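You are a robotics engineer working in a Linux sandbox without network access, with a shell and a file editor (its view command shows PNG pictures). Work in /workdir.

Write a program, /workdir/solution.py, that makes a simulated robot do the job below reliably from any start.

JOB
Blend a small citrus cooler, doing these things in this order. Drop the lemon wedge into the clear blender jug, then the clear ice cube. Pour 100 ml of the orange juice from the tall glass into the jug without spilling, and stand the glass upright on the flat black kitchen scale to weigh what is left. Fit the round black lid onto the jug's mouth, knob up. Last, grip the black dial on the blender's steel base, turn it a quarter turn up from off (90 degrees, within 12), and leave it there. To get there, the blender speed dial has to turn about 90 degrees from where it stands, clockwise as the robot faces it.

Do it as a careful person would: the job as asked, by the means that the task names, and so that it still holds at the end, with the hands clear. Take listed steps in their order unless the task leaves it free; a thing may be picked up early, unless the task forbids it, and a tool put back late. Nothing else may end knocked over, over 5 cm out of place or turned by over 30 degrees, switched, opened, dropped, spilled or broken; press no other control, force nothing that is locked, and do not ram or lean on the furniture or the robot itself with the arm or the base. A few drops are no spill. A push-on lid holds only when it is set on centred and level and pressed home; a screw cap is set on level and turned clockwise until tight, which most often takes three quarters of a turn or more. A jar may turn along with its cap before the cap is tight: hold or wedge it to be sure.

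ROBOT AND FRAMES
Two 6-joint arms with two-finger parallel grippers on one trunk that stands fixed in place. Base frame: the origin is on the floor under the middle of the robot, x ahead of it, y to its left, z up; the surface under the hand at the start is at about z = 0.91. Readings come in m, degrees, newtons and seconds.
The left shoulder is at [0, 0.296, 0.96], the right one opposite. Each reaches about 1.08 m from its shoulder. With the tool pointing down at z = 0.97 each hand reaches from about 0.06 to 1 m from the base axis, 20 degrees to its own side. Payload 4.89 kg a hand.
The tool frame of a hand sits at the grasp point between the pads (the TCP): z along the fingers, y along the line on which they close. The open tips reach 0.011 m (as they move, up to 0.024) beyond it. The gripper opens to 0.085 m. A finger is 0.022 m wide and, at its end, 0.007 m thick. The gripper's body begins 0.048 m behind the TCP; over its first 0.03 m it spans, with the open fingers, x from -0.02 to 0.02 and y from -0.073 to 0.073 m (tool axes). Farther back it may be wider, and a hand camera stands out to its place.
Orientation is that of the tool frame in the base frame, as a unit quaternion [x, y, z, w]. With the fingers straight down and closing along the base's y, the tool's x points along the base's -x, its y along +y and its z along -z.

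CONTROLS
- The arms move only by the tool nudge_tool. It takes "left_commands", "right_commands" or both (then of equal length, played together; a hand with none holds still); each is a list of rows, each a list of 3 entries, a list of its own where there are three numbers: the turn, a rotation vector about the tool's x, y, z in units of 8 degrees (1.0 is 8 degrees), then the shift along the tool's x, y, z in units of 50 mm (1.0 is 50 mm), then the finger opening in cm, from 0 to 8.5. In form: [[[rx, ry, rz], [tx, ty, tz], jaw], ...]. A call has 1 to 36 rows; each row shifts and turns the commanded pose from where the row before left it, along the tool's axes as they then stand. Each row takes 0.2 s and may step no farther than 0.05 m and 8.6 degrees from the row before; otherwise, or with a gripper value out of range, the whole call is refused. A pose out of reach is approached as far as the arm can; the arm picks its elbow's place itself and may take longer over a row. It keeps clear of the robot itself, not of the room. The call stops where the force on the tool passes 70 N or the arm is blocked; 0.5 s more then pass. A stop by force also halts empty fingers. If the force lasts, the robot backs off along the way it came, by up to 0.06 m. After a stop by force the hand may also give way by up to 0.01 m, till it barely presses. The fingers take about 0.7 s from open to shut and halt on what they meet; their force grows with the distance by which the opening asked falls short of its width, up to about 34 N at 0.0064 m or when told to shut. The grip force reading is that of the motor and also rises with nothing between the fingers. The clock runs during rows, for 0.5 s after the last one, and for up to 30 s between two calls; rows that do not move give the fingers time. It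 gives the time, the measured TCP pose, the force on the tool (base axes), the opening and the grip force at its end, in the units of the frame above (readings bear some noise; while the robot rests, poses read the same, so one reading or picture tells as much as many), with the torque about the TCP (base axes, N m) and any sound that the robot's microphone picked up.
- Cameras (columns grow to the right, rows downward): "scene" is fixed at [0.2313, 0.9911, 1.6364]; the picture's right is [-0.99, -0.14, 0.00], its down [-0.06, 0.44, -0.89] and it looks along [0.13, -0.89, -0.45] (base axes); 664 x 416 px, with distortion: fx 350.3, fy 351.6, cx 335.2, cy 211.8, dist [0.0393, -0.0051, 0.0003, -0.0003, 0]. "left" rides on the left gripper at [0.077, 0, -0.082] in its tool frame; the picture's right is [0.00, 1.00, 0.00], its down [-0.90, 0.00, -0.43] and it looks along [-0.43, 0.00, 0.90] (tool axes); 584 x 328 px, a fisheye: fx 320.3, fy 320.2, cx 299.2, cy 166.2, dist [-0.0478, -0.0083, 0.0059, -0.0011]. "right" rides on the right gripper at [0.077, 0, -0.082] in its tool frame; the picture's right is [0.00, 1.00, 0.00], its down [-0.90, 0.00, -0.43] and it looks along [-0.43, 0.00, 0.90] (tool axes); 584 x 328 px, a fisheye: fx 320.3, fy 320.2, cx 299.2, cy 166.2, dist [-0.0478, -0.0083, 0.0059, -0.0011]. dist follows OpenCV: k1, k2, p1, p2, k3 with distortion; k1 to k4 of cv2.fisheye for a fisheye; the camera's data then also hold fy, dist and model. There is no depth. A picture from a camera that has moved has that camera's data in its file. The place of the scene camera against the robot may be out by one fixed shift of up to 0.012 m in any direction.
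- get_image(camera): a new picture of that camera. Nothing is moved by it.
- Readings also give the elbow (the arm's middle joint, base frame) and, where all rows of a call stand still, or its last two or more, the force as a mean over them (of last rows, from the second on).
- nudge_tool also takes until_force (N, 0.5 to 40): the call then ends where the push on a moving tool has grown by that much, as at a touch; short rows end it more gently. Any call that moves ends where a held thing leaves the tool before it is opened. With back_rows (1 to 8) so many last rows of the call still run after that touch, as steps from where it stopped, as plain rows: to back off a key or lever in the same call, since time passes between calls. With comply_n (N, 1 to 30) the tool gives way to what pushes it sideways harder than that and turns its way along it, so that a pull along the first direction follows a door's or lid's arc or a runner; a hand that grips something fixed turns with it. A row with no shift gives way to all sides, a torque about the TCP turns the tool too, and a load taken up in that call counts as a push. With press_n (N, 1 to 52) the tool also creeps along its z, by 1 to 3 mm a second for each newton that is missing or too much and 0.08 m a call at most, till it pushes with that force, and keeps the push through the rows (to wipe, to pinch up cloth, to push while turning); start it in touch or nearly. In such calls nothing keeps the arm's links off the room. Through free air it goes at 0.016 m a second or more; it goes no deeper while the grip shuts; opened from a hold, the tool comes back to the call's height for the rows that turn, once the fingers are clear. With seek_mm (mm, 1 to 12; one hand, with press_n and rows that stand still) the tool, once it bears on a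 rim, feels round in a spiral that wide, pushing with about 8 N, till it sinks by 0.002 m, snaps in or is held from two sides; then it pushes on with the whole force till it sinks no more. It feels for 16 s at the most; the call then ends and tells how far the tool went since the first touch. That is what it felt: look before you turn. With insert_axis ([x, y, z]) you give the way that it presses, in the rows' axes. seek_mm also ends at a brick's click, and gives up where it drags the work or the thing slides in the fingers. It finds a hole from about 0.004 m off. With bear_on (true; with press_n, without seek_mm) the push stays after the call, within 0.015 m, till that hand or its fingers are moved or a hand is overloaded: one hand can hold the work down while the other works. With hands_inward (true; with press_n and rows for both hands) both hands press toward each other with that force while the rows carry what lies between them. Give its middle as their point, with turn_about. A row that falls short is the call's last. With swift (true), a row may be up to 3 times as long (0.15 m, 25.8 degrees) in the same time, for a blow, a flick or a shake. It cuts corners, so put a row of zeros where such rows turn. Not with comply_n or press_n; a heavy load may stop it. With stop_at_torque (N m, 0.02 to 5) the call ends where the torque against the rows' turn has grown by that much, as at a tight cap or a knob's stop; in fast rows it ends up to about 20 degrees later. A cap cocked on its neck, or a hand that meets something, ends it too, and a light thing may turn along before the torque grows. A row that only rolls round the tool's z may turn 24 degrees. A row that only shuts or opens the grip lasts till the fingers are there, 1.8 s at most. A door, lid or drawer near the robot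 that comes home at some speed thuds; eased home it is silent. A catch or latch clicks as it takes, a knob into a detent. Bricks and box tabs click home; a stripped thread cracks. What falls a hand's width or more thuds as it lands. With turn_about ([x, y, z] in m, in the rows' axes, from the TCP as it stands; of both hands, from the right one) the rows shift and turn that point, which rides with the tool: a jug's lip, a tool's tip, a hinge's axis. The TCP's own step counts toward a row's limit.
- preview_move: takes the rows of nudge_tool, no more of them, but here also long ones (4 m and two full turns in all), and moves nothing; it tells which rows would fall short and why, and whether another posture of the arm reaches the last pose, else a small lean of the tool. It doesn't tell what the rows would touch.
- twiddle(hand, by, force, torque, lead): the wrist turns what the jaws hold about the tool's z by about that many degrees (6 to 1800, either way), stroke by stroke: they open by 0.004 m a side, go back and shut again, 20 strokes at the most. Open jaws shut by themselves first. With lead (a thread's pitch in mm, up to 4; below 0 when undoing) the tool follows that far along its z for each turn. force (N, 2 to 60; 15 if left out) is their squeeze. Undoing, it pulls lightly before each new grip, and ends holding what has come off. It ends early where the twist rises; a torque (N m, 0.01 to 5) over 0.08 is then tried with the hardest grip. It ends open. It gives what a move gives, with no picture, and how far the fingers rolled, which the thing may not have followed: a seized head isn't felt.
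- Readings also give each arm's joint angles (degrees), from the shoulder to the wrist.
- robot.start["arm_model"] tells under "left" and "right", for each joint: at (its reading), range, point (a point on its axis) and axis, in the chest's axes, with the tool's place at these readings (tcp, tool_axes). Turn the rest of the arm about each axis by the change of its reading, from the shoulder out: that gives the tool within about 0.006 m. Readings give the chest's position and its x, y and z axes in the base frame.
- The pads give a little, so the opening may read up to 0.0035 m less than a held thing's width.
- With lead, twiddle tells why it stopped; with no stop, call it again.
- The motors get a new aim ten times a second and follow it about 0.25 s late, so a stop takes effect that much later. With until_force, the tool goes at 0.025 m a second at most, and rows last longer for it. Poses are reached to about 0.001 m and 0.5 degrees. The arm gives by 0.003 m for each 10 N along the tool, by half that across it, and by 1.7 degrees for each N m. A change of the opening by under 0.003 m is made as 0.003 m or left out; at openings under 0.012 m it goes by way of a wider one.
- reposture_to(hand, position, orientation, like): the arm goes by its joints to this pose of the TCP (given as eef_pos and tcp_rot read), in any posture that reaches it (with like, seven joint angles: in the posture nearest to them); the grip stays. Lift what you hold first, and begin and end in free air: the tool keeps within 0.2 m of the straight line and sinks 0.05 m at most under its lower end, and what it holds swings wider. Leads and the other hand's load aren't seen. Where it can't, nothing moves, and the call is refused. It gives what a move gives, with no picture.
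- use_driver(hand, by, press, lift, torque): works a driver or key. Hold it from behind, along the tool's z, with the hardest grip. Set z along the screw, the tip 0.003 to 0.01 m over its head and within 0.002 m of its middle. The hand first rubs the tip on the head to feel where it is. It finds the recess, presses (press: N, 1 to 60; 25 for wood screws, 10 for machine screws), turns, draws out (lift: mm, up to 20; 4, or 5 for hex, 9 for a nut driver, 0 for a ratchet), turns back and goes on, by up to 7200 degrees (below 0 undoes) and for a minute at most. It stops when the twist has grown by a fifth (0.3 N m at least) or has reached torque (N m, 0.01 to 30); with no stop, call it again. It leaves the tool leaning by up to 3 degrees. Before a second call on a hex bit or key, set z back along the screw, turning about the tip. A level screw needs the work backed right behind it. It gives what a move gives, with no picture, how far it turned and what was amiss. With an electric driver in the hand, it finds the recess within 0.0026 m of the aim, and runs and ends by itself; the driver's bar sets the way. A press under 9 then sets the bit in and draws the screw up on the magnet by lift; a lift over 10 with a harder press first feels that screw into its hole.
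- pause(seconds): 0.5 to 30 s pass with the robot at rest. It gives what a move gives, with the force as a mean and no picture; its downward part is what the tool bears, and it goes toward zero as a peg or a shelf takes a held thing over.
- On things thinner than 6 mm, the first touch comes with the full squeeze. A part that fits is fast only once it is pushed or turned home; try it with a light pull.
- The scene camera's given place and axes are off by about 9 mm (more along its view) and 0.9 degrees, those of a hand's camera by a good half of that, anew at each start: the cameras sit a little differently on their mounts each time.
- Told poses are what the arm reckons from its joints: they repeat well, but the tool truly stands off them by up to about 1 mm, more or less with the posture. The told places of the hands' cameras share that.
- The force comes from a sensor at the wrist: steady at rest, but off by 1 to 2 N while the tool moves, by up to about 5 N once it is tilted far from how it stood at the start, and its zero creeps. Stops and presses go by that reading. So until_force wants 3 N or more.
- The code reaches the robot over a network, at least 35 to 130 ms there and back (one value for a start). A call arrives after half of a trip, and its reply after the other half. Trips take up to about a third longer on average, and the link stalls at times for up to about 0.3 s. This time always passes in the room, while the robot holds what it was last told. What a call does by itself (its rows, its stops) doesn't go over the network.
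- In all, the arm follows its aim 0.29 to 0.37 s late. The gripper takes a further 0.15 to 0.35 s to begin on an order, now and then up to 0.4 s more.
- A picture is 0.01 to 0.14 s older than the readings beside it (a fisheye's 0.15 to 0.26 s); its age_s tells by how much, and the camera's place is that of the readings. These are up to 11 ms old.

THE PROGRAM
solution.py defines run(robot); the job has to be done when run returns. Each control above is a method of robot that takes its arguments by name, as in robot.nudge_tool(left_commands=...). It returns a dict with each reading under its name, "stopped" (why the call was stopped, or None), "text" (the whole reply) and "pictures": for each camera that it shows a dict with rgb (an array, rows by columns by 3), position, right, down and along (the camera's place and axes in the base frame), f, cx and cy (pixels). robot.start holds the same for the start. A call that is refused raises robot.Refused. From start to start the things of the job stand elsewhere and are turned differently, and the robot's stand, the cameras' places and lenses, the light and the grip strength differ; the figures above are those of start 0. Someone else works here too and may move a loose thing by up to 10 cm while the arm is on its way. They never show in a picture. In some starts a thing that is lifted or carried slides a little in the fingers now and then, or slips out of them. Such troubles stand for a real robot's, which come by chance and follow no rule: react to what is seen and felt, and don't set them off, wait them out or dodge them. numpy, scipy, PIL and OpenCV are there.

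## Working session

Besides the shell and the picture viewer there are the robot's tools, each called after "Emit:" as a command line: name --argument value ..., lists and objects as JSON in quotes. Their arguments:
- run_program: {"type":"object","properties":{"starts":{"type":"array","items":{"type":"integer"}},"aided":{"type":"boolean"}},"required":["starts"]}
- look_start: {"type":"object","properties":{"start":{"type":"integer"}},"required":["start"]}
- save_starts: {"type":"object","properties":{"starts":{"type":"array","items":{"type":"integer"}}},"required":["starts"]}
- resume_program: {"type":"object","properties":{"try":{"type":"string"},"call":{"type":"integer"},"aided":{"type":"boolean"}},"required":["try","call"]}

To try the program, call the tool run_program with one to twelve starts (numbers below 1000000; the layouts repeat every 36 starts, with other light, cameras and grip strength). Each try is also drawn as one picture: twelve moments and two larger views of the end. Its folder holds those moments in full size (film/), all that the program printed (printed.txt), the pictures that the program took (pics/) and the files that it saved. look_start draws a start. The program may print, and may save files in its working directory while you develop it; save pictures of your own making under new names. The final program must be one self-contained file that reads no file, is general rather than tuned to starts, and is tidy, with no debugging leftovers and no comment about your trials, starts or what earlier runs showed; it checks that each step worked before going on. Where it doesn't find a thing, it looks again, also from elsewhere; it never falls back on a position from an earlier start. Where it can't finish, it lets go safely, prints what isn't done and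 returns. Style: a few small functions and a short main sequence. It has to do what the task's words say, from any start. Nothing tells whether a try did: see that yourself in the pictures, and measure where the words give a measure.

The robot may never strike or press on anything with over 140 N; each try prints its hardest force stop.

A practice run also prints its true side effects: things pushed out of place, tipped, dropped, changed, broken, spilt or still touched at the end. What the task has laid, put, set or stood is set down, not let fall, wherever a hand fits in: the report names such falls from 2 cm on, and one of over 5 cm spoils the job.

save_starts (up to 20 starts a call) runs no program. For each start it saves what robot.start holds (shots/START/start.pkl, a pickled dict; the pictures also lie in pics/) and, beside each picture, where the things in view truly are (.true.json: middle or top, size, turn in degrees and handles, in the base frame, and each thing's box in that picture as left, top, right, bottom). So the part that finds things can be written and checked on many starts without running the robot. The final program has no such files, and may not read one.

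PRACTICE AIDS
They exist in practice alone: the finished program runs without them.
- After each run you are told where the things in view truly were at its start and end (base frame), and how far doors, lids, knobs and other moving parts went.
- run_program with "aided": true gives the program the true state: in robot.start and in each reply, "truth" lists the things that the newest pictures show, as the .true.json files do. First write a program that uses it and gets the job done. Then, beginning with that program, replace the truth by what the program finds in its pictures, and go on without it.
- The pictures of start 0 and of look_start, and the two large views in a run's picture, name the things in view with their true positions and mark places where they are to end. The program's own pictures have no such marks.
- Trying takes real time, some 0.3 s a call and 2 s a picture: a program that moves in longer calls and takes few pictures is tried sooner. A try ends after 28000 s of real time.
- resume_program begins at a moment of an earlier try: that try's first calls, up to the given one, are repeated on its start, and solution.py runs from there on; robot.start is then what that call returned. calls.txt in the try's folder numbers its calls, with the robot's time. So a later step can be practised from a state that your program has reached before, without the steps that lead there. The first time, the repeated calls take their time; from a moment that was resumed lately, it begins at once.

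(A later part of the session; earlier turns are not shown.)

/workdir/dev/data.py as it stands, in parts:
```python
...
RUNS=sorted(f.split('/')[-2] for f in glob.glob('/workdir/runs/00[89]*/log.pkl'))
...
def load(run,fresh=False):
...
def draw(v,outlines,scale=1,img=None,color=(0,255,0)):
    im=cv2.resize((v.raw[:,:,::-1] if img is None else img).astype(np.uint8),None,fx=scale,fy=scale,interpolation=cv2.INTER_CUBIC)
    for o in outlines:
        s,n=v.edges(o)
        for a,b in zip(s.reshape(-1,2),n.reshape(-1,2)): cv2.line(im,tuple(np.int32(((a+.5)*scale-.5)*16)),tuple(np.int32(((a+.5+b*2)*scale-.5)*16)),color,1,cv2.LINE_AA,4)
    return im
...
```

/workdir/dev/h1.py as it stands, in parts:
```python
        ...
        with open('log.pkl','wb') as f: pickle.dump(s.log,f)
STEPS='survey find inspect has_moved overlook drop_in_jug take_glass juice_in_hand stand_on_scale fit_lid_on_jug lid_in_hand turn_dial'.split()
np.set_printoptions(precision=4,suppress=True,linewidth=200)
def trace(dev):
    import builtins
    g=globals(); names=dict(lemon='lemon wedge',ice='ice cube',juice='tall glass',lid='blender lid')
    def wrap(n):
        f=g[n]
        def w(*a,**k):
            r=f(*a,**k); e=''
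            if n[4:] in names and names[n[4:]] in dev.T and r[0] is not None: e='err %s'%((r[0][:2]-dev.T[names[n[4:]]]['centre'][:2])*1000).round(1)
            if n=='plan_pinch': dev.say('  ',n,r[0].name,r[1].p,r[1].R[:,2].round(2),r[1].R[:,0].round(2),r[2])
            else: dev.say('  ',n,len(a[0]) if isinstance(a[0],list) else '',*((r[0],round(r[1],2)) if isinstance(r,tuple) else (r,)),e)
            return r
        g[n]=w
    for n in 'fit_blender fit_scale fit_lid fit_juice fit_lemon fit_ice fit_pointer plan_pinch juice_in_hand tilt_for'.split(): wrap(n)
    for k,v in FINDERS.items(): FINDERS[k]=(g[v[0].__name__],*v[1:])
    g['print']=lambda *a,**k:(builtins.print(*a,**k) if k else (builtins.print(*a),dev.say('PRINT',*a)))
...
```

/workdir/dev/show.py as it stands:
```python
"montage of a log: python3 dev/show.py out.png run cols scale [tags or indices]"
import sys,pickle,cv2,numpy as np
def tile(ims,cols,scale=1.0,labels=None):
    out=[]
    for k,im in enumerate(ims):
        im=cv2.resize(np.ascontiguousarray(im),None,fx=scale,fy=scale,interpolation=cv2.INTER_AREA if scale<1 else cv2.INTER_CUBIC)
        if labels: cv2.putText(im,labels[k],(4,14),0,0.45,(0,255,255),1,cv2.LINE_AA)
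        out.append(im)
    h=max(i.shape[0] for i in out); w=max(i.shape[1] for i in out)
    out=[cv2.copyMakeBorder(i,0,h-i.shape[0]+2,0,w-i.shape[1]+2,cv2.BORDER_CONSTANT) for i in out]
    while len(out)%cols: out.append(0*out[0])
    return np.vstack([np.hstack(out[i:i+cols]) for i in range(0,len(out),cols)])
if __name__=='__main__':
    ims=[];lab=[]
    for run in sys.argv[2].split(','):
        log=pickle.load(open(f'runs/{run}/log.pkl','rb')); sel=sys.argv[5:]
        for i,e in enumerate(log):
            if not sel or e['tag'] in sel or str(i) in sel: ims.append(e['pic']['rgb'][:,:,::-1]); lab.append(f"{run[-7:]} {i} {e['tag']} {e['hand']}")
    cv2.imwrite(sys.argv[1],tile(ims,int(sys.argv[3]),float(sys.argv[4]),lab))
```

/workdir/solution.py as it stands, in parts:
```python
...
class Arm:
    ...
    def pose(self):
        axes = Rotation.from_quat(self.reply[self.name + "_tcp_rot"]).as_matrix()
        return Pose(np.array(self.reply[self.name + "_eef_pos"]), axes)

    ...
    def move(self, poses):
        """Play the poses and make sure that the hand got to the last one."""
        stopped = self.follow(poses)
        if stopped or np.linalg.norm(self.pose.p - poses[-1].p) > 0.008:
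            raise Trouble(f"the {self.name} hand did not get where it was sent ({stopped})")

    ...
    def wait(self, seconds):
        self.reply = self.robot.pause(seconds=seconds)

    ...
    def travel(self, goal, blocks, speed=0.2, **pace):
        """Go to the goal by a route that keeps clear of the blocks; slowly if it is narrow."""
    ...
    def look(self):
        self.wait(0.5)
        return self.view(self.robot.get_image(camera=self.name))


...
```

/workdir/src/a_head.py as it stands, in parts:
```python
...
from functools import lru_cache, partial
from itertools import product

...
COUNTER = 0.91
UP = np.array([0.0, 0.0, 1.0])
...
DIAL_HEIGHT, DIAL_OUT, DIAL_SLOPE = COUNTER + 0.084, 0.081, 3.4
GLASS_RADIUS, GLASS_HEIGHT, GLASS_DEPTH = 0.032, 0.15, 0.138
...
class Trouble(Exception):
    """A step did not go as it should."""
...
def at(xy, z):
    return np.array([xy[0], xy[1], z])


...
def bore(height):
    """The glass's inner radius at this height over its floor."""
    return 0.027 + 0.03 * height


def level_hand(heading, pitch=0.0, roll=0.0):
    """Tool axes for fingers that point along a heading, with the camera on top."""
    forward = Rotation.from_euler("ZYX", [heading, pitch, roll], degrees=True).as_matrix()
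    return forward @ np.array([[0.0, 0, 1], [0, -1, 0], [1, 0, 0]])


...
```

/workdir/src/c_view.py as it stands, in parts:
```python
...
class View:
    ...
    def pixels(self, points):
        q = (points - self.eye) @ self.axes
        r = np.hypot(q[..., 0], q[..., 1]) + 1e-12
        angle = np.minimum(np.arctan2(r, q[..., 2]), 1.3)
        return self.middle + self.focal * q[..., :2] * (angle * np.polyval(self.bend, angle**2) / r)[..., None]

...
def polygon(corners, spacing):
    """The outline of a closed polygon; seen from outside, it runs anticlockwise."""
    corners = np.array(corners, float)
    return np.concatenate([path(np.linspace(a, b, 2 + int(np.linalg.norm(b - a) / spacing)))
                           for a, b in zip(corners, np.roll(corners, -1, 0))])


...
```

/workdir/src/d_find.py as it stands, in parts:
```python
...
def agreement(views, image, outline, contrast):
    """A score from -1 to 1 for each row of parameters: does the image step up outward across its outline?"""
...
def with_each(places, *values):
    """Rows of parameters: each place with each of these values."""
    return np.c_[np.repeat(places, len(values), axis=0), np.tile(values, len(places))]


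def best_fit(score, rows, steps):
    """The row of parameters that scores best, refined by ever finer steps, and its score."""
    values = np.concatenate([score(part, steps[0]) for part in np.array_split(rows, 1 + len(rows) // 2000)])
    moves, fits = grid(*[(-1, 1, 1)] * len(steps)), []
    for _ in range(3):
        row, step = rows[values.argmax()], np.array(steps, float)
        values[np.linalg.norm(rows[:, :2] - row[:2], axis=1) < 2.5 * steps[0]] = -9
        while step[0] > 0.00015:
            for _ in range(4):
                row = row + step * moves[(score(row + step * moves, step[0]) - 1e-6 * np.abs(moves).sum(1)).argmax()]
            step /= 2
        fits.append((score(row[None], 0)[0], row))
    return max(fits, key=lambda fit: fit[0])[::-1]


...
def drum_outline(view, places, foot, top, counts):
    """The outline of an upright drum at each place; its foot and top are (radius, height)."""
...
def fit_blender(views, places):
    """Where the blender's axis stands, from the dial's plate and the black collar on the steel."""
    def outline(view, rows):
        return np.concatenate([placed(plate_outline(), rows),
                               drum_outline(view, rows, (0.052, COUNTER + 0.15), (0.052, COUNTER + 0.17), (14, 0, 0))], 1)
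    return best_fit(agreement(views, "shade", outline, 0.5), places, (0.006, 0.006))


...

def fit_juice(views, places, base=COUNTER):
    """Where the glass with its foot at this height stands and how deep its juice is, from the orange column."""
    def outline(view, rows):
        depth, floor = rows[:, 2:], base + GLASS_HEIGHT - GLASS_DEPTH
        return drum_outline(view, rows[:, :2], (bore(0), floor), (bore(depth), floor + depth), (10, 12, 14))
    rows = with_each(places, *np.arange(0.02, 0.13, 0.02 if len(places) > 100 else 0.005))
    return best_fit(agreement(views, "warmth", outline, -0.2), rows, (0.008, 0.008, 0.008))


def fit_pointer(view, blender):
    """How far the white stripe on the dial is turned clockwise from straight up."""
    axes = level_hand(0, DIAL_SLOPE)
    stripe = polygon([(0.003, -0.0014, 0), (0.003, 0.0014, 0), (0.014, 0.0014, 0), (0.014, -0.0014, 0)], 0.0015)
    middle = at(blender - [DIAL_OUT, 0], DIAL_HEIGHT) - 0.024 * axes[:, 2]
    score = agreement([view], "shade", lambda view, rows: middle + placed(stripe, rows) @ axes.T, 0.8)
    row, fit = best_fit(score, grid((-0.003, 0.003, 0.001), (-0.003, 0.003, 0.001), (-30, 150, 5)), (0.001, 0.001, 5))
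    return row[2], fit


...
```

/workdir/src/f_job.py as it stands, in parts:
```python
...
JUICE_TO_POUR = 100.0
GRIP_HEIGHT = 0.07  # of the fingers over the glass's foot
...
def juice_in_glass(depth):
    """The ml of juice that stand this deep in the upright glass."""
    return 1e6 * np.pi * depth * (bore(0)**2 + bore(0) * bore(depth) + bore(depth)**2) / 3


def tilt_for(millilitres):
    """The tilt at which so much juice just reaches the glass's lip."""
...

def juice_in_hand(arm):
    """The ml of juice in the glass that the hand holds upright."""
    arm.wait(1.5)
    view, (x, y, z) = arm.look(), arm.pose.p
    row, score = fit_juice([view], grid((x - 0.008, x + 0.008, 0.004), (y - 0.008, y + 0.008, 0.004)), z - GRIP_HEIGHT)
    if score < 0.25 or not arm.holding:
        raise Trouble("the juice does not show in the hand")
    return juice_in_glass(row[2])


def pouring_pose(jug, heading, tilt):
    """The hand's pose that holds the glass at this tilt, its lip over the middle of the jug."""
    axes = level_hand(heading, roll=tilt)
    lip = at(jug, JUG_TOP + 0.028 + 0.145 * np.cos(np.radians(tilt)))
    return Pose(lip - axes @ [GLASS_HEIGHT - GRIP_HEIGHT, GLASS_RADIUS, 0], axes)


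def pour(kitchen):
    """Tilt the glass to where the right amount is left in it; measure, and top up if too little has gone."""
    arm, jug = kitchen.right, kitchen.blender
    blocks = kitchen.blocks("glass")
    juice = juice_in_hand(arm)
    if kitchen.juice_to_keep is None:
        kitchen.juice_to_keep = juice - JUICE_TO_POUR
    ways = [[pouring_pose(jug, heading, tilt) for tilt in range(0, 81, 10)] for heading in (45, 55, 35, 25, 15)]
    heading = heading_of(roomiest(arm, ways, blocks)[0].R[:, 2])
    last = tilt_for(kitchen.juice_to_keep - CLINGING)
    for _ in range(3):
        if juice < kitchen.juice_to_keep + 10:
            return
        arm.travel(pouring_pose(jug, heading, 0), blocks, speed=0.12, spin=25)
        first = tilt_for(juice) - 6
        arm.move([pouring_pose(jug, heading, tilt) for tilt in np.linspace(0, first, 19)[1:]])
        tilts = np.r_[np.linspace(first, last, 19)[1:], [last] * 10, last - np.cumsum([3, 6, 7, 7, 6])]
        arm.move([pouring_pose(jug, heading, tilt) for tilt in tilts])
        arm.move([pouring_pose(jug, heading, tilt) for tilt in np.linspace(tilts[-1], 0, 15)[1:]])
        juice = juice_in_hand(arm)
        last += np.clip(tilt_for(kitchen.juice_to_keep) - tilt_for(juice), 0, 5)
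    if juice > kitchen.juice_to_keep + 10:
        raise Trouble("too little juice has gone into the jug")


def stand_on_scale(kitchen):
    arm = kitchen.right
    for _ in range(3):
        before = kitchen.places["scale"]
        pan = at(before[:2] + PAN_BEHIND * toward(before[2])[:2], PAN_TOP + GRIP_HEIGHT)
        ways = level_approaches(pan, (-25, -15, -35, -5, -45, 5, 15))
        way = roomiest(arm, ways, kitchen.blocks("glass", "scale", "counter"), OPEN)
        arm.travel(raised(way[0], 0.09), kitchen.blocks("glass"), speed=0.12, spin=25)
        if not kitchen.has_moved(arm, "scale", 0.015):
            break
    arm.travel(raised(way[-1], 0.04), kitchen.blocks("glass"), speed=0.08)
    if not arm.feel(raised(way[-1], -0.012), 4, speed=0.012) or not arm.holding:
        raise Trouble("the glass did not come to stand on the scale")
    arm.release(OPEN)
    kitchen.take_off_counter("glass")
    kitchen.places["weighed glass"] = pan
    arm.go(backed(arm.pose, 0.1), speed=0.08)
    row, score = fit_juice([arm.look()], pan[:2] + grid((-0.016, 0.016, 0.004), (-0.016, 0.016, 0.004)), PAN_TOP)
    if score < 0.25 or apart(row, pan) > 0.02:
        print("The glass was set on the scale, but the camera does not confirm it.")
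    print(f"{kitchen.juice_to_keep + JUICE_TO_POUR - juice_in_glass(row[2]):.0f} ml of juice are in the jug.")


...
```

```bash
cd /workdir/dev && cat > p17.py <<'EOF'
from data import *
ims=[]
for run in ('009_start362','008_start22'):
    V=load(run); G=np.array(V[22].T['tall glass']['centre'][:2])
    for v in [v for v in V if v.tag=='glass'][1:]:
        o=drum_outline(v,G[None],(bore(0),0.922),(bore(.0805),1.0025),(10,12,14)); w=np.clip(v.warmth*400+60,0,255)
        im=draw(v,[o],2,np.dstack([w]*3)); ims.append(im[100:660,330:900])
    v=V[-1]; b,_=fit_blender([v],v.B[None,:2]); axes = level_hand(0, DIAL_SLOPE)
    stripe = polygon([(0.003, -0.0014, 0), (0.003, 0.0014, 0), (0.014, 0.0014, 0), (0.014, -0.0014, 0)], 0.0015)
    m=at(b - [DIAL_OUT, 0], DIAL_HEIGHT) - 0.024 * axes[:, 2]; c=(v.pixels(m)*8).astype(int)
    ims.append(draw(v,[m+stripe@axes.T],8)[c[1]-280:c[1]+280,c[0]-285:c[0]+285])
cv2.imwrite('v.png',tile(ims,6,0.5))
EOF
python3 p17.py
```

```text
(no output)
```

View /workdir/dev/v.png

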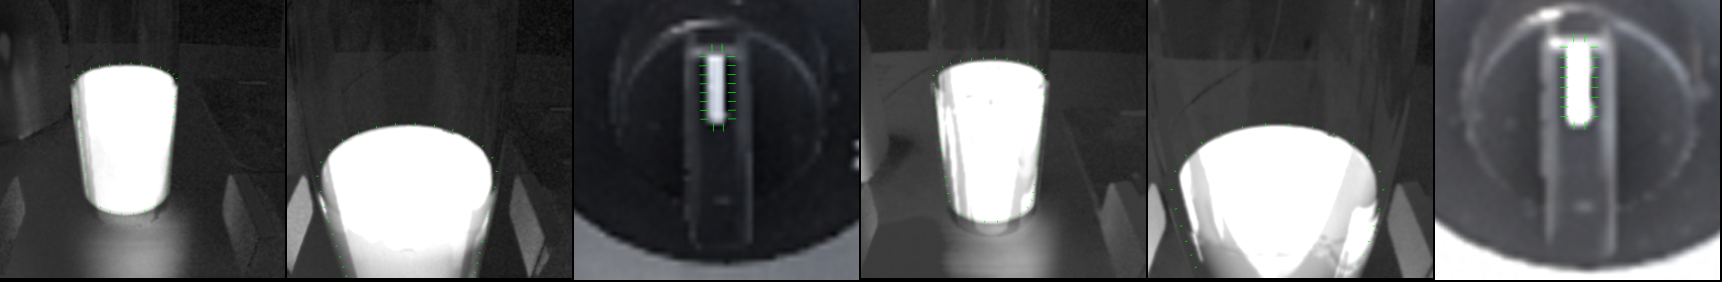

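```bash
cd /workdir && python3 - <<'EOF'
s=open('src/d_find.py').read()
old=s[s.index("def fit_juice("):s.index("def fit_pointer(")]
s=s.replace(old,'''def juice_agreement(views, base, counts):
    """The score of rows (x, y, depth) for the orange column in a glass whose foot is at this height."""
    def outline(view, rows):
        depth, floor = rows[:, 2:], base + GLASS_HEIGHT - GLASS_DEPTH
        return drum_outline(view, rows[:, :2], (bore(0), floor), (bore(depth), floor + depth), counts)
    return agreement(views, "warmth", outline, -0.2)


def fit_juice(views, places, base=COUNTER):
    """Where the glass stands and how deep its juice is."""
    rows = with_each(places, *np.arange(0.02, 0.13, 0.02))
    return best_fit(juice_agreement(views, base, (10, 12, 14)), rows, (0.008, 0.008, 0.008))


def fit_depth(view, foot):
    """How deep the juice is in a glass whose foot is known to be here, from the far edge of its surface."""
    rows = with_each(foot[None, :2], *np.arange(0.002, GLASS_DEPTH, 0.0002))
    scores = juice_agreement([view], foot[2], (0, 0, 30))(rows, 0)
    return rows[scores.argmax(), 2], scores.max()


''')
s=s.replace("@ axes.T, 0.8)","@ axes.T, -0.5)").replace("0.0014","0.0012")
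open('src/d_find.py','w').write(s)
s=open('src/f_job.py').read()
old=s[s.index("def juice_in_hand("):s.index("def pouring_pose(")]
s=s.replace(old,'''def depth_in_hand(arm):
    """How deep the juice seems to be in the glass that the hand holds upright."""
    arm.wait(1.5)
    depth, score = fit_depth(arm.look(), arm.pose.p - GRIP_HEIGHT * UP)
    if score < 0.3 or not arm.holding:
        raise Trouble("the juice does not show in the hand")
    return depth


''')
s=s.replace('''    juice = juice_in_hand(arm)
    if kitchen.juice_to_keep is None:''','''    depth = kitchen.places["glass"][2]
    if kitchen.juice_to_keep is None:''').replace("kitchen.juice_to_keep = juice - JUICE_TO_POUR","kitchen.juice_to_keep = juice_in_glass(depth) - JUICE_TO_POUR")
old=s[s.index("    for _ in range(3):\n        if juice <"):s.index("def stand_on_scale(")]
s=s.replace(old,'''    for top_ups in count():
        if juice_in_glass(depth) < kitchen.juice_to_keep + 10:
            return
        if top_ups > 2:
            raise Trouble("too little juice has gone into the jug")
        arm.travel(pouring_pose(jug, heading, 0), blocks, speed=0.12, spin=25)
        before, first = depth_in_hand(arm), tilt_for(juice_in_glass(depth)) - 6
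        arm.move([pouring_pose(jug, heading, tilt) for tilt in np.linspace(0, first, 19)[1:]])
        tilts = np.r_[np.linspace(first, last, 19)[1:], [last] * 10, last - np.cumsum([3, 6, 7, 7, 6])]
        arm.move([pouring_pose(jug, heading, tilt) for tilt in tilts])
        arm.move([pouring_pose(jug, heading, tilt) for tilt in np.linspace(tilts[-1], 0, 15)[1:]])
        depth -= before - depth_in_hand(arm)
        last += np.clip(tilt_for(kitchen.juice_to_keep) - tilt_for(juice_in_glass(depth)), 0, 5)


''')
open('src/f_job.py','w').write(s)
EOF
sed -i 's/^from itertools import product/from itertools import count, product/' src/a_head.py
sed -i 's/plan_pinch juice_in_hand tilt_for/plan_pinch fit_depth juice_in_glass/; s/take_glass juice_in_hand/take_glass depth_in_hand/' dev/h1.py
cd dev; cat > p16.py <<'EOF'
from data import *
for run in RUNS:
    V=load(run)
    if len(V)<30: continue
    v=V[-1]; b,_=fit_blender([v],v.B[None,:2]); out=[np.round(fit_pointer(v,b),2)]
    G=np.array(V[22].T['tall glass']['centre'][:2]); v=[v for v in V if v.tag=='glass'][2]
    print(run[9:],*out,np.round(fit_depth(v,at(G,0.91)),4))
EOF
python3 p16.py; cd ..; cat src/*.py dev/h1.py > solution.py; grep -n "count" solution.py | grep -v counter | cut -c1-140
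```

```text
19 [0.  0.9] [0.0802 0.5719]
22 [-1.25  0.66] [0.0796 0.5455]
27 [0.   0.85] [0.0804 0.5246]
361 [1.25 0.84] [0.0798 0.6475]
362 [1.25 0.91] [0.0798 0.6397]
367 [1.25 0.88] [0.0802 0.5779]
368 [-1.25  0.87] [0.0806 0.5344]
369 [0.   0.87] [0.0796 0.5658]
371 [0.   0.89] [0.0796 0.5965]
376 [-1.25  0.84] [0.0794 0.6526]
378 [0.  0.9] [0.081  0.5661]
384 [0.   0.88] [0.0792 0.6475]
390 [0.   0.86] [0.0794 0.5774]
391 [0.   0.88] [0.0806 0.6859]
10:from itertools import count, product
96:    count = int(np.ceil(5 * seconds * (1.5 if ease else 1))) + (2 if ease else 0)
97:    s = np.linspace(0, 1, max(count, 1) + 1)[1:]
274:    def waypoints(self, goal, count):
279:        for _ in range(count):
287:    def route(self, goal, blocks, margin, count):
289:        nodes = self.waypoints(goal, count)
300:        cost = 0.02 + length + length**2 * count / 200
317:        for margin, count in ((0.03, 0), (0.025, 200), (0.015, 600), (0.008, 1500)):
318:            way = self.route(goal, blocks, margin, count)
508:def drum_outline(view, places, foot, top, counts):
513:    near, side, far = ((np.arange(count) + 0.5) / max(count, 1) for count in counts)
516:    onward = np.repeat([[0.2, 0], [0, 0.01], [0.2, 0], [0, -0.01]], np.array(counts)[[0, 1, 2, 1]], axis=0)
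554:def juice_agreement(views, base, counts):
558:        return drum_outline(view, rows[:, :2], (bore(0), floor), (bore(depth), floor + depth), counts)
666:# For each thing: how it is fitted, the least score that counts as seen, and the room that it takes.
981:    for top_ups in count():
```

```bash
cd /workdir && sed -i 's/^from itertools import count, product/from itertools import product/' src/a_head.py && sed -i 's/for top_ups in count():/for top_ups in range(4):/' src/f_job.py && cat src/*.py dev/h1.py > solution.py && python3 -c "import solution"
```

```text
(no output)
```

Emit:
run_program --starts '[5,373,24,9]' --aided true

```text
start 5: the program crashed; ended at 241 s after 133 calls; force stops 0; side effects: none; picture: runs/011_start5/film.png
truly, at the start (base frame, m): lemon wedge middle [0.368, -0.086, 0.918]; blender jug middle [0.55, -0.005, 1.163], turned -90.0 degrees; ice cube middle [0.385, 0.11, 0.922], turned -62.0 degrees; tall glass middle [0.49, -0.15, 0.985], turned -90.0 degrees; kitchen scale pan top [0.546, -0.3, 0.928], turned -90.0 degrees; blender lid middle [0.454, 0.249, 0.929], turned 107.0 degrees; blender speed dial middle [0.457, 0.02, 0.995], turned to 0.0 degrees (shut 0.0, open 120.0)
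truly, at the end (base frame, m): lemon wedge middle [0.555, 0.04, 1.098]; blender jug middle [0.55, -0.005, 1.163], turned -90.0 degrees; ice cube middle [0.518, 0.011, 1.098], turned 16.0 degrees; tall glass middle [0.548, -0.302, 1.003], turned -115.0 degrees; kitchen scale pan top [0.546, -0.3, 0.928], turned -90.0 degrees; blender lid middle [0.549, 0.022, 1.272], turned 107.0 degrees; blender speed dial middle [0.457, 0.02, 0.995], turned to 0.0 degrees (shut 0.0, open 120.0); blender middle [0.55, 0.02, 0.985], turned -90.0 degrees; kitchen scale tare button middle [0.442, -0.355, 0.929], slid to -0.0 (shut 0.0, open 0.002); kitchen scale middle [0.528, -0.3, 0.919], turned -90.0 degrees; blender cord middle [0.78, -0.08, 0.949]; kettle switch middle [0.571, 0.383, 0.948], turned to 0.0 degrees (shut 0.0, open 14.0)
truly, parts that move: blender speed dial turns from 0 (shut) to 120 (open) degrees: 0 at the start, 0 to 0 on the way, 0 at the end; kettle lid turns from 0 (shut) to 82 (open) degrees: -0 at the start, -0 to -0 on the way, -0 at the end; blender drive turns from 0 (shut) to 180 (open) degrees: 0 at the start, 0 to 0 on the way, -0 at the end; kettle switch turns from 0 (shut) to 14 (open) degrees: 0 at the start, 0 to 0 on the way, 0 at the end; kitchen scale tare button slides from 0 (shut) to 2 (open) mm: -0 at the start, -0 to -0 on the way, -0 at the end; bottle cooler door turns from 0 (shut) to 112 (open) degrees: 0 at the start, 0 to 0 on the way, 0 at the end; top sink unit drawer slides from 0 (shut) to 475 (open) mm: 0 at the start, 0 to 0 on the way, 0 at the end; second sink unit drawer slides from 0 (shut) to 475 (open) mm: 0 at the start, 0 to 0 on the way, 0 at the end
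105 ml of juice are in the jug.
Trouble: the left hand did not get where it was sent (None).
Traceback (most recent call last):
  File "solution.py", line 1187, in run
    try: job(dev)
         ~~~^^^^^
  File "solution.py", line 1134, in run
    while steps and persist(kitchen, *steps[0][1:], robot.Refused):
                    ~~~~~~~^^^^^^^^^^^^^^^^^^^^^^^^^^^^^^^^^^^^^^^
  File "solution.py", line 1116, in persist
    step(kitchen)
    ~~~~^^^^^^^^^
  File "solution.py", line 1056, in fit_lid_on_jug
    take_lid(kitchen)
    ~~~~~~~~^^^^^^^^^
  File "solution.py", line 1027, in take_lid
    kitchen.inspect(arm, "lid")
    ~~~~~~~~~~~~~~~^^^^^^^^^^^^
  File "solution.py", line 785, in inspect
    before = self.places[name]
             ~~~~~~~~~~~^^^^^^
KeyError: 'lid'

start 373: the program ran to its end; ended at 32 s after 1 calls; force stops 0; side effects: none; picture: runs/011_start373/film.png
truly, at the start (base frame, m): lemon wedge middle [0.604, -0.015, 0.918]; blender jug middle [0.55, 0.095, 1.163], turned -90.0 degrees; ice cube middle [0.551, 0.315, 0.922], turned -149.0 degrees; tall glass middle [0.49, -0.05, 0.985], turned -90.0 degrees; kitchen scale pan top [0.546, -0.2, 0.928], turned -90.0 degrees; blender lid middle [0.373, 0.356, 0.929], turned -7.0 degrees; blender speed dial middle [0.457, 0.12, 0.995], turned to 0.0 degrees (shut 0.0, open 120.0); kitchen scale middle [0.528, -0.2, 0.919], turned -90.0 degrees; blender cord middle [0.78, 0.02, 0.949]; kitchen scale tare button middle [0.442, -0.255, 0.929], slid to -0.0 (shut 0.0, open 0.002); blender middle [0.55, 0.12, 0.985], turned -90.0 degrees; blender plug middle [0.917, -0.05, 1.08], turned -90.0 degrees
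truly, at the end (base frame, m): lemon wedge middle [0.604, -0.015, 0.918]; blender jug middle [0.55, 0.095, 1.163], turned -90.0 degrees; ice cube middle [0.551, 0.315, 0.922], turned -149.0 degrees; tall glass middle [0.49, -0.05, 0.985], turned -90.0 degrees; kitchen scale pan top [0.546, -0.2, 0.928], turned -90.0 degrees; blender lid middle [0.373, 0.356, 0.929], turned -7.0 degrees; blender speed dial middle [0.457, 0.12, 0.995], turned to 0.0 degrees (shut 0.0, open 120.0); kitchen scale middle [0.528, -0.2, 0.919], turned -90.0 degrees; blender cord middle [0.78, 0.02, 0.949]; kitchen scale tare button middle [0.442, -0.255, 0.929], slid to -0.0 (shut 0.0, open 0.002); blender middle [0.55, 0.12, 0.985], turned -90.0 degrees; blender plug middle [0.917, -0.05, 1.08], turned -90.0 degrees; kettle lid middle [0.669, 0.535, 1.125], turned to -0.0 degrees (shut 0.0, open 82.0)
truly, parts that move: blender speed dial turns from 0 (shut) to 120 (open) degrees: 0 at the start, 0 to 0 on the way, 0 at the end; kitchen scale tare button slides from 0 (shut) to 2 (open) mm: -0 at the start, -0 to -0 on the way, -0 at the end; kettle lid turns from 0 (shut) to 82 (open) degrees: -0 at the start, -0 to -0 on the way, -0 at the end
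Trouble: there is no clear way for the right hand.
Trouble: there is no clear way for the right hand.
Trouble: there is no clear way for the right hand.
Trouble: there is no clear way for the right hand.
Not done: find the things; drop the lemon wedge into the jug; drop the ice cube into the jug; pour the juice and stand the glass on the scale; fit the lid; turn the dial.

start 24: the program crashed; ended at 247 s after 139 calls; force stops 0; side effects: none; picture: runs/011_start24/film.png
truly, at the start (base frame, m): lemon wedge middle [0.385, -0.251, 0.918]; blender jug middle [0.55, -0.005, 1.163], turned -90.0 degrees; ice cube middle [0.35, 0.258, 0.922], turned 46.0 degrees; tall glass middle [0.49, -0.15, 0.985], turned -90.0 degrees; kitchen scale pan top [0.546, -0.3, 0.928], turned -90.0 degrees; blender lid middle [0.47, 0.244, 0.929], turned 95.0 degrees; blender speed dial middle [0.457, 0.02, 0.995], turned to 0.0 degrees (shut 0.0, open 120.0); kitchen scale middle [0.528, -0.3, 0.919], turned -90.0 degrees; kitchen scale tare button middle [0.442, -0.355, 0.929], slid to -0.0 (shut 0.0, open 0.002); blender drive middle [0.55, 0.02, 1.056], turned to 0.0 degrees (shut 0.0, open 180.0); blender middle [0.55, 0.02, 0.985], turned -90.0 degrees; blender cord middle [0.78, -0.08, 0.949]; blender plug middle [0.917, -0.15, 1.08], turned -90.0 degrees
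truly, at the end (base frame, m): lemon wedge middle [0.524, 0.037, 1.095]; blender jug middle [0.55, -0.005, 1.163], turned -90.0 degrees; ice cube middle [0.572, 0.047, 1.098], turned -131.0 degrees; tall glass middle [0.551, -0.298, 1.003], turned -115.0 degrees; kitchen scale pan top [0.546, -0.3, 0.928], turned -90.0 degrees; blender lid middle [0.552, 0.022, 1.272], turned 101.0 degrees; blender speed dial middle [0.457, 0.02, 0.995], turned to 0.0 degrees (shut 0.0, open 120.0); blender middle [0.55, 0.02, 0.985], turned -90.0 degrees; kitchen scale middle [0.528, -0.3, 0.919], turned -90.0 degrees; kitchen scale tare button middle [0.442, -0.355, 0.929], slid to -0.0 (shut 0.0, open 0.002); blender cord middle [0.78, -0.08, 0.949]; kettle switch middle [0.571, 0.383, 0.948], turned to 0.0 degrees (shut 0.0, open 14.0)
truly, parts that move: blender speed dial turns from 0 (shut) to 120 (open) degrees: 0 at the start, 0 to 0 on the way, 0 at the end; kitchen scale tare button slides from 0 (shut) to 2 (open) mm: -0 at the start, -0 to -0 on the way, -0 at the end; blender drive turns from 0 (shut) to 180 (open) degrees: 0 at the start, 0 to 0 on the way, 0 at the end; kettle lid turns from 0 (shut) to 82 (open) degrees: -0 at the start, -0 to -0 on the way, -0 at the end; kettle switch turns from 0 (shut) to 14 (open) degrees: 0 at the start, 0 to 0 on the way, 0 at the end; top sink unit drawer slides from 0 (shut) to 475 (open) mm: 0 at the start, 0 to 0 on the way, 0 at the end; second sink unit drawer slides from 0 (shut) to 475 (open) mm: 0 at the start, 0 to 0 on the way, 0 at the end
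Trouble: there is no room for the fingers round the lemon.
106 ml of juice are in the jug.
Trouble: the left hand did not get where it was sent (None).
Traceback (most recent call last):
  File "solution.py", line 1187, in run
    try: job(dev)
         ~~~^^^^^
  File "solution.py", line 1134, in run
    while steps and persist(kitchen, *steps[0][1:], robot.Refused):
                    ~~~~~~~^^^^^^^^^^^^^^^^^^^^^^^^^^^^^^^^^^^^^^^
  File "solution.py", line 1116, in persist
    step(kitchen)
    ~~~~^^^^^^^^^
  File "solution.py", line 1056, in fit_lid_on_jug
    take_lid(kitchen)
    ~~~~~~~~^^^^^^^^^
  File "solution.py", line 1027, in take_lid
    kitchen.inspect(arm, "lid")
    ~~~~~~~~~~~~~~~^^^^^^^^^^^^
  File "solution.py", line 785, in inspect
    before = self.places[name]
             ~~~~~~~~~~~^^^^^^
KeyError: 'lid'

start 9: the program crashed; ended at 289 s after 172 calls; force stops 0; side effects: none; picture: runs/011_start9/film.png
truly, at the start (base frame, m): lemon wedge middle [0.621, -0.138, 0.918]; blender jug middle [0.6, -0.005, 1.163], turned -90.0 degrees; ice cube middle [0.424, 0.207, 0.922], turned 68.0 degrees; tall glass middle [0.458, -0.053, 0.985], turned -139.0 degrees; kitchen scale pan top [0.596, -0.3, 0.928], turned -90.0 degrees; blender lid middle [0.471, 0.357, 0.929], turned -55.0 degrees; blender speed dial middle [0.507, 0.02, 0.995], turned to 0.0 degrees (shut 0.0, open 120.0)
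truly, at the end (base frame, m): lemon wedge middle [0.573, 0.035, 1.096]; blender jug middle [0.6, -0.005, 1.163], turned -90.0 degrees; ice cube middle [0.622, 0.046, 1.098], turned 49.0 degrees; tall glass middle [0.597, -0.301, 1.003], turned -161.0 degrees; kitchen scale pan top [0.596, -0.3, 0.928], turned -90.0 degrees; blender lid middle [0.599, 0.021, 1.272], turned -59.0 degrees; blender speed dial middle [0.507, 0.02, 0.995], turned to 0.0 degrees (shut 0.0, open 120.0); blender middle [0.6, 0.02, 0.985], turned -90.0 degrees; kitchen scale middle [0.578, -0.3, 0.919], turned -90.0 degrees; kitchen scale tare button middle [0.492, -0.355, 0.929], slid to -0.0 (shut 0.0, open 0.002); blender cord middle [0.83, -0.08, 0.949]; kettle switch middle [0.622, 0.382, 0.948], turned to 0.0 degrees (shut 0.0, open 14.0)
truly, parts that move: blender speed dial turns from 0 (shut) to 120 (open) degrees: 0 at the start, 0 to 0 on the way, 0 at the end; blender drive turns from 0 (shut) to 180 (open) degrees: 0 at the start, 0 to 0 on the way, 0 at the end; kitchen scale tare button slides from 0 (shut) to 2 (open) mm: -0 at the start, -0 to -0 on the way, -0 at the end; kettle switch turns from 0 (shut) to 14 (open) degrees: 0 at the start, 0 to 0 on the way, 0 at the end; kettle lid turns from 0 (shut) to 82 (open) degrees: -0 at the start, -0 to -0 on the way, -0 at the end; top sink unit drawer slides from 0 (shut) to 475 (open) mm: 0 at the start, 0 to 0 on the way, 0 at the end; second sink unit drawer slides from 0 (shut) to 475 (open) mm: 0 at the start, 0 to 0 on the way, 0 at the end
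94 ml of juice are in the jug.
Trouble: the left hand did not get where it was sent (None).
Traceback (most recent call last):
  File "solution.py", line 1187, in run
    try: job(dev)
         ~~~^^^^^
  File "solution.py", line 1134, in run
    while steps and persist(kitchen, *steps[0][1:], robot.Refused):
                    ~~~~~~~^^^^^^^^^^^^^^^^^^^^^^^^^^^^^^^^^^^^^^^
  File "solution.py", line 1116, in persist
    step(kitchen)
    ~~~~^^^^^^^^^
  File "solution.py", line 1056, in fit_lid_on_jug
    take_lid(kitchen)
    ~~~~~~~~^^^^^^^^^
  File "solution.py", line 1027, in take_lid
    kitchen.inspect(arm, "lid")
    ~~~~~~~~~~~~~~~^^^^^^^^^^^^
  File "solution.py", line 785, in inspect
    before = self.places[name]
             ~~~~~~~~~~~^^^^^^
KeyError: 'lid'
```

```bash
cd /workdir && cut -c1-230 runs/011_start5/dev.txt; for s in 24 9; do echo == $s; grep -E "fit_depth|juice_in|plan_pinch|press_n|PRINT|fit_juice" runs/011_start$s/dev.txt | cut -c1-230; done
```

```text
0 0 pic 0 right 
0 0 pic 1 left 
0 0    fit_blender 2 [0.5516 0.019 ] 0.48 
0 0    fit_scale 2 [ 0.5283 -0.302  -0.1875] 0.71 
0 0    fit_lid 2 [0.4536 0.2478] 0.95 err [-0.4 -1.2]
0 0    fit_juice 2 [ 0.4928 -0.1545  0.077 ] 0.56 err [ 2.8 -4.5]
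4 9 pic 2 left survey
6 11 pic 3 right survey
6 11    fit_blender 4 [0.5514 0.019 ] 0.49 
6 11    fit_scale 4 [ 0.5291 -0.3017  0.    ] 0.69 
6 11    fit_lid 4 [0.4536 0.2482] 0.96 err [-0.4 -0.8]
6 11    fit_juice 4 [ 0.4904 -0.1525  0.0808] 0.61 err [ 0.4 -2.5]
6 11    fit_lemon 4 [  0.3694  -0.0864 275.1225] 0.74 err [ 1.4 -0.4]
6 11    fit_ice 4 [ 0.3854  0.1098 33.    ] 0.16 err [ 0.4 -0.2]
9 22 pic 4 left survey/find
9 22    fit_ice 5 [ 0.3839  0.1095 18.    ] 0.4 err [-1.1 -0.5]
9 22    plan_pinch right [ 0.3694 -0.0864  0.9354] [-0.  0. -1.] [ 0.09 -1.   -0.  ] 0.056
13 30 pic 5 right drop_in_jug/inspect
13 30    fit_lemon 1 [  0.3676  -0.087  -84.728 ] 0.58 err [-0.4 -1. ]
13 30    plan_pinch right [ 0.3676 -0.087   0.9354] [-0.  0. -1.] [ 0.09 -1.   -0.  ] 0.056
14 32  > right {} [0.3449, -0.0782, 1.0304] 0.0564 [-0.3, -0.9, 1.4] []
17 38 pic 6 right drop_in_jug/has_moved
17 38    fit_lemon 1 [  0.3682  -0.0861 275.1048] 1.0 err [ 0.2 -0.1]
19 41  > right {'until_force': 5} [0.3672, -0.0861, 0.9348] 0.0564 [-1.0, 0.2, 0.9] []
20 43  > right {} [0.3672, -0.0861, 0.9353] 0.0192 [-0.7, 0.1, 2.1] []
24 52  > right {} [0.5521, 0.0192, 1.2995] 0.0504 [-0.2, -0.1, 2.5] ['heard: thud']
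26 55  > right {} [0.5509, 0.019, 1.35] 0.0852 [-0.5, 0.1, 1.7] []
29 58 pic 7 left drop_in_jug/overlook
31 60 pic 8 right drop_in_jug/overlook
31 60    fit_scale 2 [ 0.5291 -0.3007  0.1875] 0.66 
31 60    fit_lid 2 [0.4536 0.2488] 0.94 err [-0.4 -0.2]
31 60    fit_juice 2 [ 0.4881 -0.1512  0.0818] 0.69 err [-1.9 -1.2]
31 60    plan_pinch left [0.3839 0.1095 0.9354] [ 0.  0. -1.] [-0.95 -0.31 -0.  ] 0.056
34 66 pic 9 left drop_in_jug/inspect
34 66    fit_ice 1 [ 0.3829  0.1098 28.5   ] 0.59 err [-2.1 -0.2]
34 66    plan_pinch left [0.3829 0.1098 0.9354] [ 0. -0. -1.] [-0.48  0.88 -0.  ] 0.056
35 69  > left {} [0.3586, 0.118, 1.0311] 0.0564 [-0.5, -0.1, 0.5] []
38 72 pic 10 left drop_in_jug/has_moved
38 72    fit_ice 1 [ 0.3841  0.1105 25.5   ] 0.43 err [-0.9  0.5]
40 76  > left {'until_force': 5} [0.383, 0.1099, 0.935] 0.0564 [-0.1, 0.4, 0.5] []
41 77  > left {} [0.3829, 0.1099, 0.935] 0.0247 [-0.2, 0.5, 0.4] []
45 88  > left {} [0.5518, 0.0182, 1.3002] 0.0504 [-0.4, 0.1, 0.6] ['heard: thud']
47 91  > left {} [0.5518, 0.0183, 1.349] 0.0852 [-0.3, 0.2, 0.3] []
50 95 pic 11 left drop_in_jug/overlook
52 96 pic 12 right drop_in_jug/overlook
52 96    fit_scale 2 [ 0.5284 -0.301   0.    ] 0.66 
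52 96    fit_lid 2 [0.4529 0.2486] 0.94 err [-1.1 -0.4]
52 96    fit_juice 2 [ 0.4871 -0.1515  0.082 ] 0.69 err [-2.9 -1.5]
54 98 pic 13 left take_glass/overlook
56 100 pic 14 right take_glass/overlook
56 100    fit_scale 2 [ 0.5281 -0.301   0.    ] 0.67 
56 100    fit_lid 2 [0.4529 0.2486] 0.94 err [-1.1 -0.4]
56 100    fit_juice 2 [ 0.4869 -0.1512  0.0823] 0.69 err [-3.1 -1.2]
60 109 pic 15 right take_glass
60 109    fit_juice 1 [ 0.4879 -0.1502  0.081 ] 0.67 err [-2.1 -0.2]
63 111 pic 16 right take_glass
63 111    fit_juice 1 [ 0.4886 -0.15    0.0803] 0.61 err [-1.4  0. ]
65 116  > right {'until_force': 4} [0.4887, -0.1496, 0.9798] 0.0852 [-1.6, -2.8, 6.0] []
66 118  > right {} [0.4887, -0.1497, 0.9799] 0.0617 [-1.5, -2.6, 6.2] []
67 120    juice_in_glass  200.6652884566931 
67 120    juice_in_glass  200.6652884566931 
71 128 pic 17 right depth_in_hand
71 128    fit_depth  0.08040000000000004 0.61 
71 128    juice_in_glass  200.6652884566931 
77 147 pic 18 right depth_in_hand
77 147    fit_depth  0.052000000000000025 0.6 
77 147    juice_in_glass  125.72053955585038 
77 147    juice_in_glass  125.72053955585038 
80 150 pic 19 right depth_in_hand
80 150    fit_depth  0.052000000000000025 0.62 
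80 150    juice_in_glass  125.72053955585038 
86 168 pic 20 right depth_in_hand
86 168    fit_depth  0.04100000000000002 0.61 
86 168    juice_in_glass  97.86615738742904 
86 168    juice_in_glass  97.86615738742904 
89 175 pic 21 right stand_on_scale/has_moved
89 175    fit_scale 1 [ 0.6331 -0.3605 -8.4375] 0.11 
91 182  > right {'until_force': 4} [0.5476, -0.3016, 0.9981] 0.0619 [-0.1, -4.0, 0.9] ["stopped in row 19 (right hand): the force on the tool changed by as much as was asked; the commanded pose now lies on the row's li"]
92 183  > right {} [0.5476, -0.3016, 0.9982] 0.0852 [-0.2, -3.9, 4.9] []
95 186 pic 22 right stand_on_scale
95 186    fit_juice 1 [ 0.5464 -0.3042  0.04  ] 0.57 err [-1.6 -2.2]
95 186    juice_in_glass  95.74066443667965 
95 186 PRINT 105 ml of juice are in the jug.
98 190 pic 23 left fit_lid_on_jug/overlook
100 191 pic 24 right fit_lid_on_jug/overlook
100 191    fit_scale 2 [ 0.3999 -0.274   2.625 ] 0.22 
100 191    fit_lid 2 [0.4527 0.2493] 0.91 err [-1.3  0.3]
103 196 pic 25 left fit_lid_on_jug
103 196    fit_blender 1 [0.5484 0.0199] 0.52 
106 199 pic 26 left fit_lid_on_jug/inspect
106 199    fit_lid 1 [0.4533 0.2491] 0.89 err [-0.7  0.1]
107 200  > left {} [0.4292, 0.2579, 1.0306] 0.0751 [0.2, -0.3, 0.2] []
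110 203 pic 27 left fit_lid_on_jug/has_moved
110 203    fit_lid 1 [0.4534 0.2493] 0.84 err [-0.6  0.3]
111 206  > left {'until_force': 5} [0.4538, 0.2493, 0.9553] 0.0751 [-0.1, 0.3, 0.8] []
112 208  > left {} [0.4539, 0.2494, 0.958] 0.0504 [-0.8, -0.1, 5.9] []
115 211 pic 28 left fit_lid_on_jug/lid_in_hand
115 211    fit_lid 1 [0.4538 0.2489] 0.77 err [-0.2 -0.1]
117 221  > left {'until_force': 8} [0.5484, 0.0218, 1.3004] 0.0504 [0.0, -0.5, 1.4] ["stopped in row 19 (left hand): the force on the tool changed by as much as was asked; the commanded pose now lies on the row's lin"]
118 224  > left {'press_n': 25} [0.5482, 0.022, 1.3003] 0.0504 [2.5, -2.7, 24.2] []
119 226  > left {} [0.548, 0.0221, 1.3003] 0.0751 [-0.2, -0.7, 0.9] []
120 227 PRINT Trouble: the left hand did not get where it was sent (None).
121 228  > left {} [0.5394, 0.0266, 1.3279] 0.0852 [0.1, -0.3, -0.2] []
124 232 pic 29 left overlook
126 234 pic 30 right overlook
126 234    fit_scale 2 [ 0.4274 -0.4008 10.5   ] 0.18 
128 235 pic 31 left fit_lid_on_jug/overlook
130 236 pic 32 right fit_lid_on_jug/overlook
130 236    fit_scale 2 [ 0.4274 -0.4018  9.75  ] 0.18 
133 240 pic 33 left fit_lid_on_jug
133 240    fit_blender 1 [0.5488 0.0205] 0.52 
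133 240 end
== 24
0 0    fit_juice 2 [ 0.4893 -0.1486  0.0797] 0.45 err [-0.7  1.4]
6 11    fit_juice 4 [ 0.4892 -0.149   0.0803] 0.53 err [-0.8  1. ]
9 22 PRINT Trouble: there is no room for the fingers round the lemon.
14 30    fit_juice 2 [ 0.4882 -0.1497  0.0813] 0.61 err [-1.8  0.3]
14 30    plan_pinch right [ 0.3847 -0.2552  0.9378] [ 0.06  0.4  -0.91] [-0.14 -0.9  -0.41] 0.044
17 35    plan_pinch right [ 0.3826 -0.2558  0.9378] [ 0.06  0.4  -0.91] [-0.13 -0.9  -0.41] 0.044
35 65    fit_juice 2 [ 0.4897 -0.1492  0.079 ] 0.61 err [-0.3  0.8]
35 65    plan_pinch left [0.3504 0.2575 0.9354] [ 0. -0. -1.] [-0.76  0.65 -0.  ] 0.056
39 71    plan_pinch left [0.3519 0.2565 0.9354] [ 0. -0. -1.] [-0.82  0.57 -0.  ] 0.056
57 99    fit_juice 2 [ 0.4899 -0.149   0.0795] 0.61 err [-0.1  1. ]
61 102    fit_juice 2 [ 0.4899 -0.1492  0.0795] 0.6 err [-0.1  0.8]
65 112    fit_juice 1 [ 0.4887 -0.1507  0.0815] 0.61 err [-1.3 -0.7]
68 114    fit_juice 1 [ 0.4882 -0.1505  0.081 ] 0.55 err [-1.8 -0.5]
72 123    juice_in_glass  202.70448735841273 
72 123    juice_in_glass  202.70448735841273 
76 132    fit_depth  0.08040000000000004 0.55 
76 132    juice_in_glass  202.70448735841273 
82 150    fit_depth  0.052200000000000024 0.5 
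82 150    juice_in_glass  128.15659065658426 
82 150    juice_in_glass  128.15659065658426 
85 154    fit_depth  0.052000000000000025 0.51 
85 154    juice_in_glass  128.15659065658426 
91 172    fit_depth  0.04060000000000002 0.52 
91 172    juice_in_glass  99.24352448469018 
91 172    juice_in_glass  99.24352448469018 
100 191    fit_juice 1 [ 0.5489 -0.3013  0.0403] 0.49 err [-2.1 -3.3]
100 191    juice_in_glass  96.36541059857763 
100 191 PRINT 106 ml of juice are in the jug.
123 229  > left {'press_n': 25} [0.5526, 0.0224, 1.3015] 0.0515 [4.4, -3.1, 22.6] []
125 232 PRINT Trouble: the left hand did not get where it was sent (None).
== 9
0 0    fit_juice 2 [ 0.4568 -0.055   0.0832] 0.53 err [-1.2 -2. ]
6 10    fit_juice 4 [ 0.4568 -0.0546  0.0813] 0.61 err [-1.2 -1.6]
6 10    plan_pinch right [ 0.6186 -0.143   0.9372] [ 0.17  0.12 -0.98] [-0.81 -0.55 -0.21] 0.056
9 23    plan_pinch right [ 0.6172 -0.1409  0.9378] [ 0.34  0.23 -0.91] [-0.76 -0.51 -0.41] 0.056
27 50    fit_juice 2 [ 0.4575 -0.0543  0.0805] 0.68 err [-0.5 -1.3]
67 105    plan_pinch left [0.425  0.2067 0.9354] [ 0. -0. -1.] [-0.9   0.43 -0.  ] 0.056
71 113    plan_pinch left [0.4238 0.2074 0.9354] [ 0. -0. -1.] [-0.94  0.33 -0.  ] 0.056
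89 141    fit_juice 2 [ 0.456  -0.0538  0.081 ] 0.69 err [-2.  -0.8]
94 145    fit_juice 2 [ 0.456  -0.0538  0.0805] 0.69 err [-2.  -0.8]
98 154    fit_juice 1 [ 0.4565 -0.0533  0.081 ] 0.52 err [-1.5 -0.3]
101 157    fit_juice 1 [ 0.457  -0.0536  0.0803] 0.5 err [-1.  -0.6]
105 166    juice_in_glass  200.6652884566931 
105 166    juice_in_glass  200.6652884566931 
109 174    fit_depth  0.08080000000000004 0.63 
109 174    juice_in_glass  200.6652884566931 
115 193    fit_depth  0.04780000000000002 0.56 
115 193    juice_in_glass  113.99354457211716 
115 193    juice_in_glass  113.99354457211716 
118 196    fit_depth  0.04780000000000002 0.55 
118 196    juice_in_glass  113.99354457211716 
124 214    fit_depth  0.04240000000000002 0.61 
124 214    juice_in_glass  100.37165894382593 
124 214    juice_in_glass  100.37165894382593 
133 233    fit_juice 1 [ 0.5955 -0.3006  0.0442] 0.55 err [-1.5  0.4]
133 233    juice_in_glass  106.4066036740403 
133 233 PRINT 94 ml of juice are in the jug.
156 271  > left {'press_n': 25} [0.5986, 0.0208, 1.3022] 0.0517 [0.1, 0.3, 23.9] []
158 274 PRINT Trouble: the left hand did not get where it was sent (None).
```

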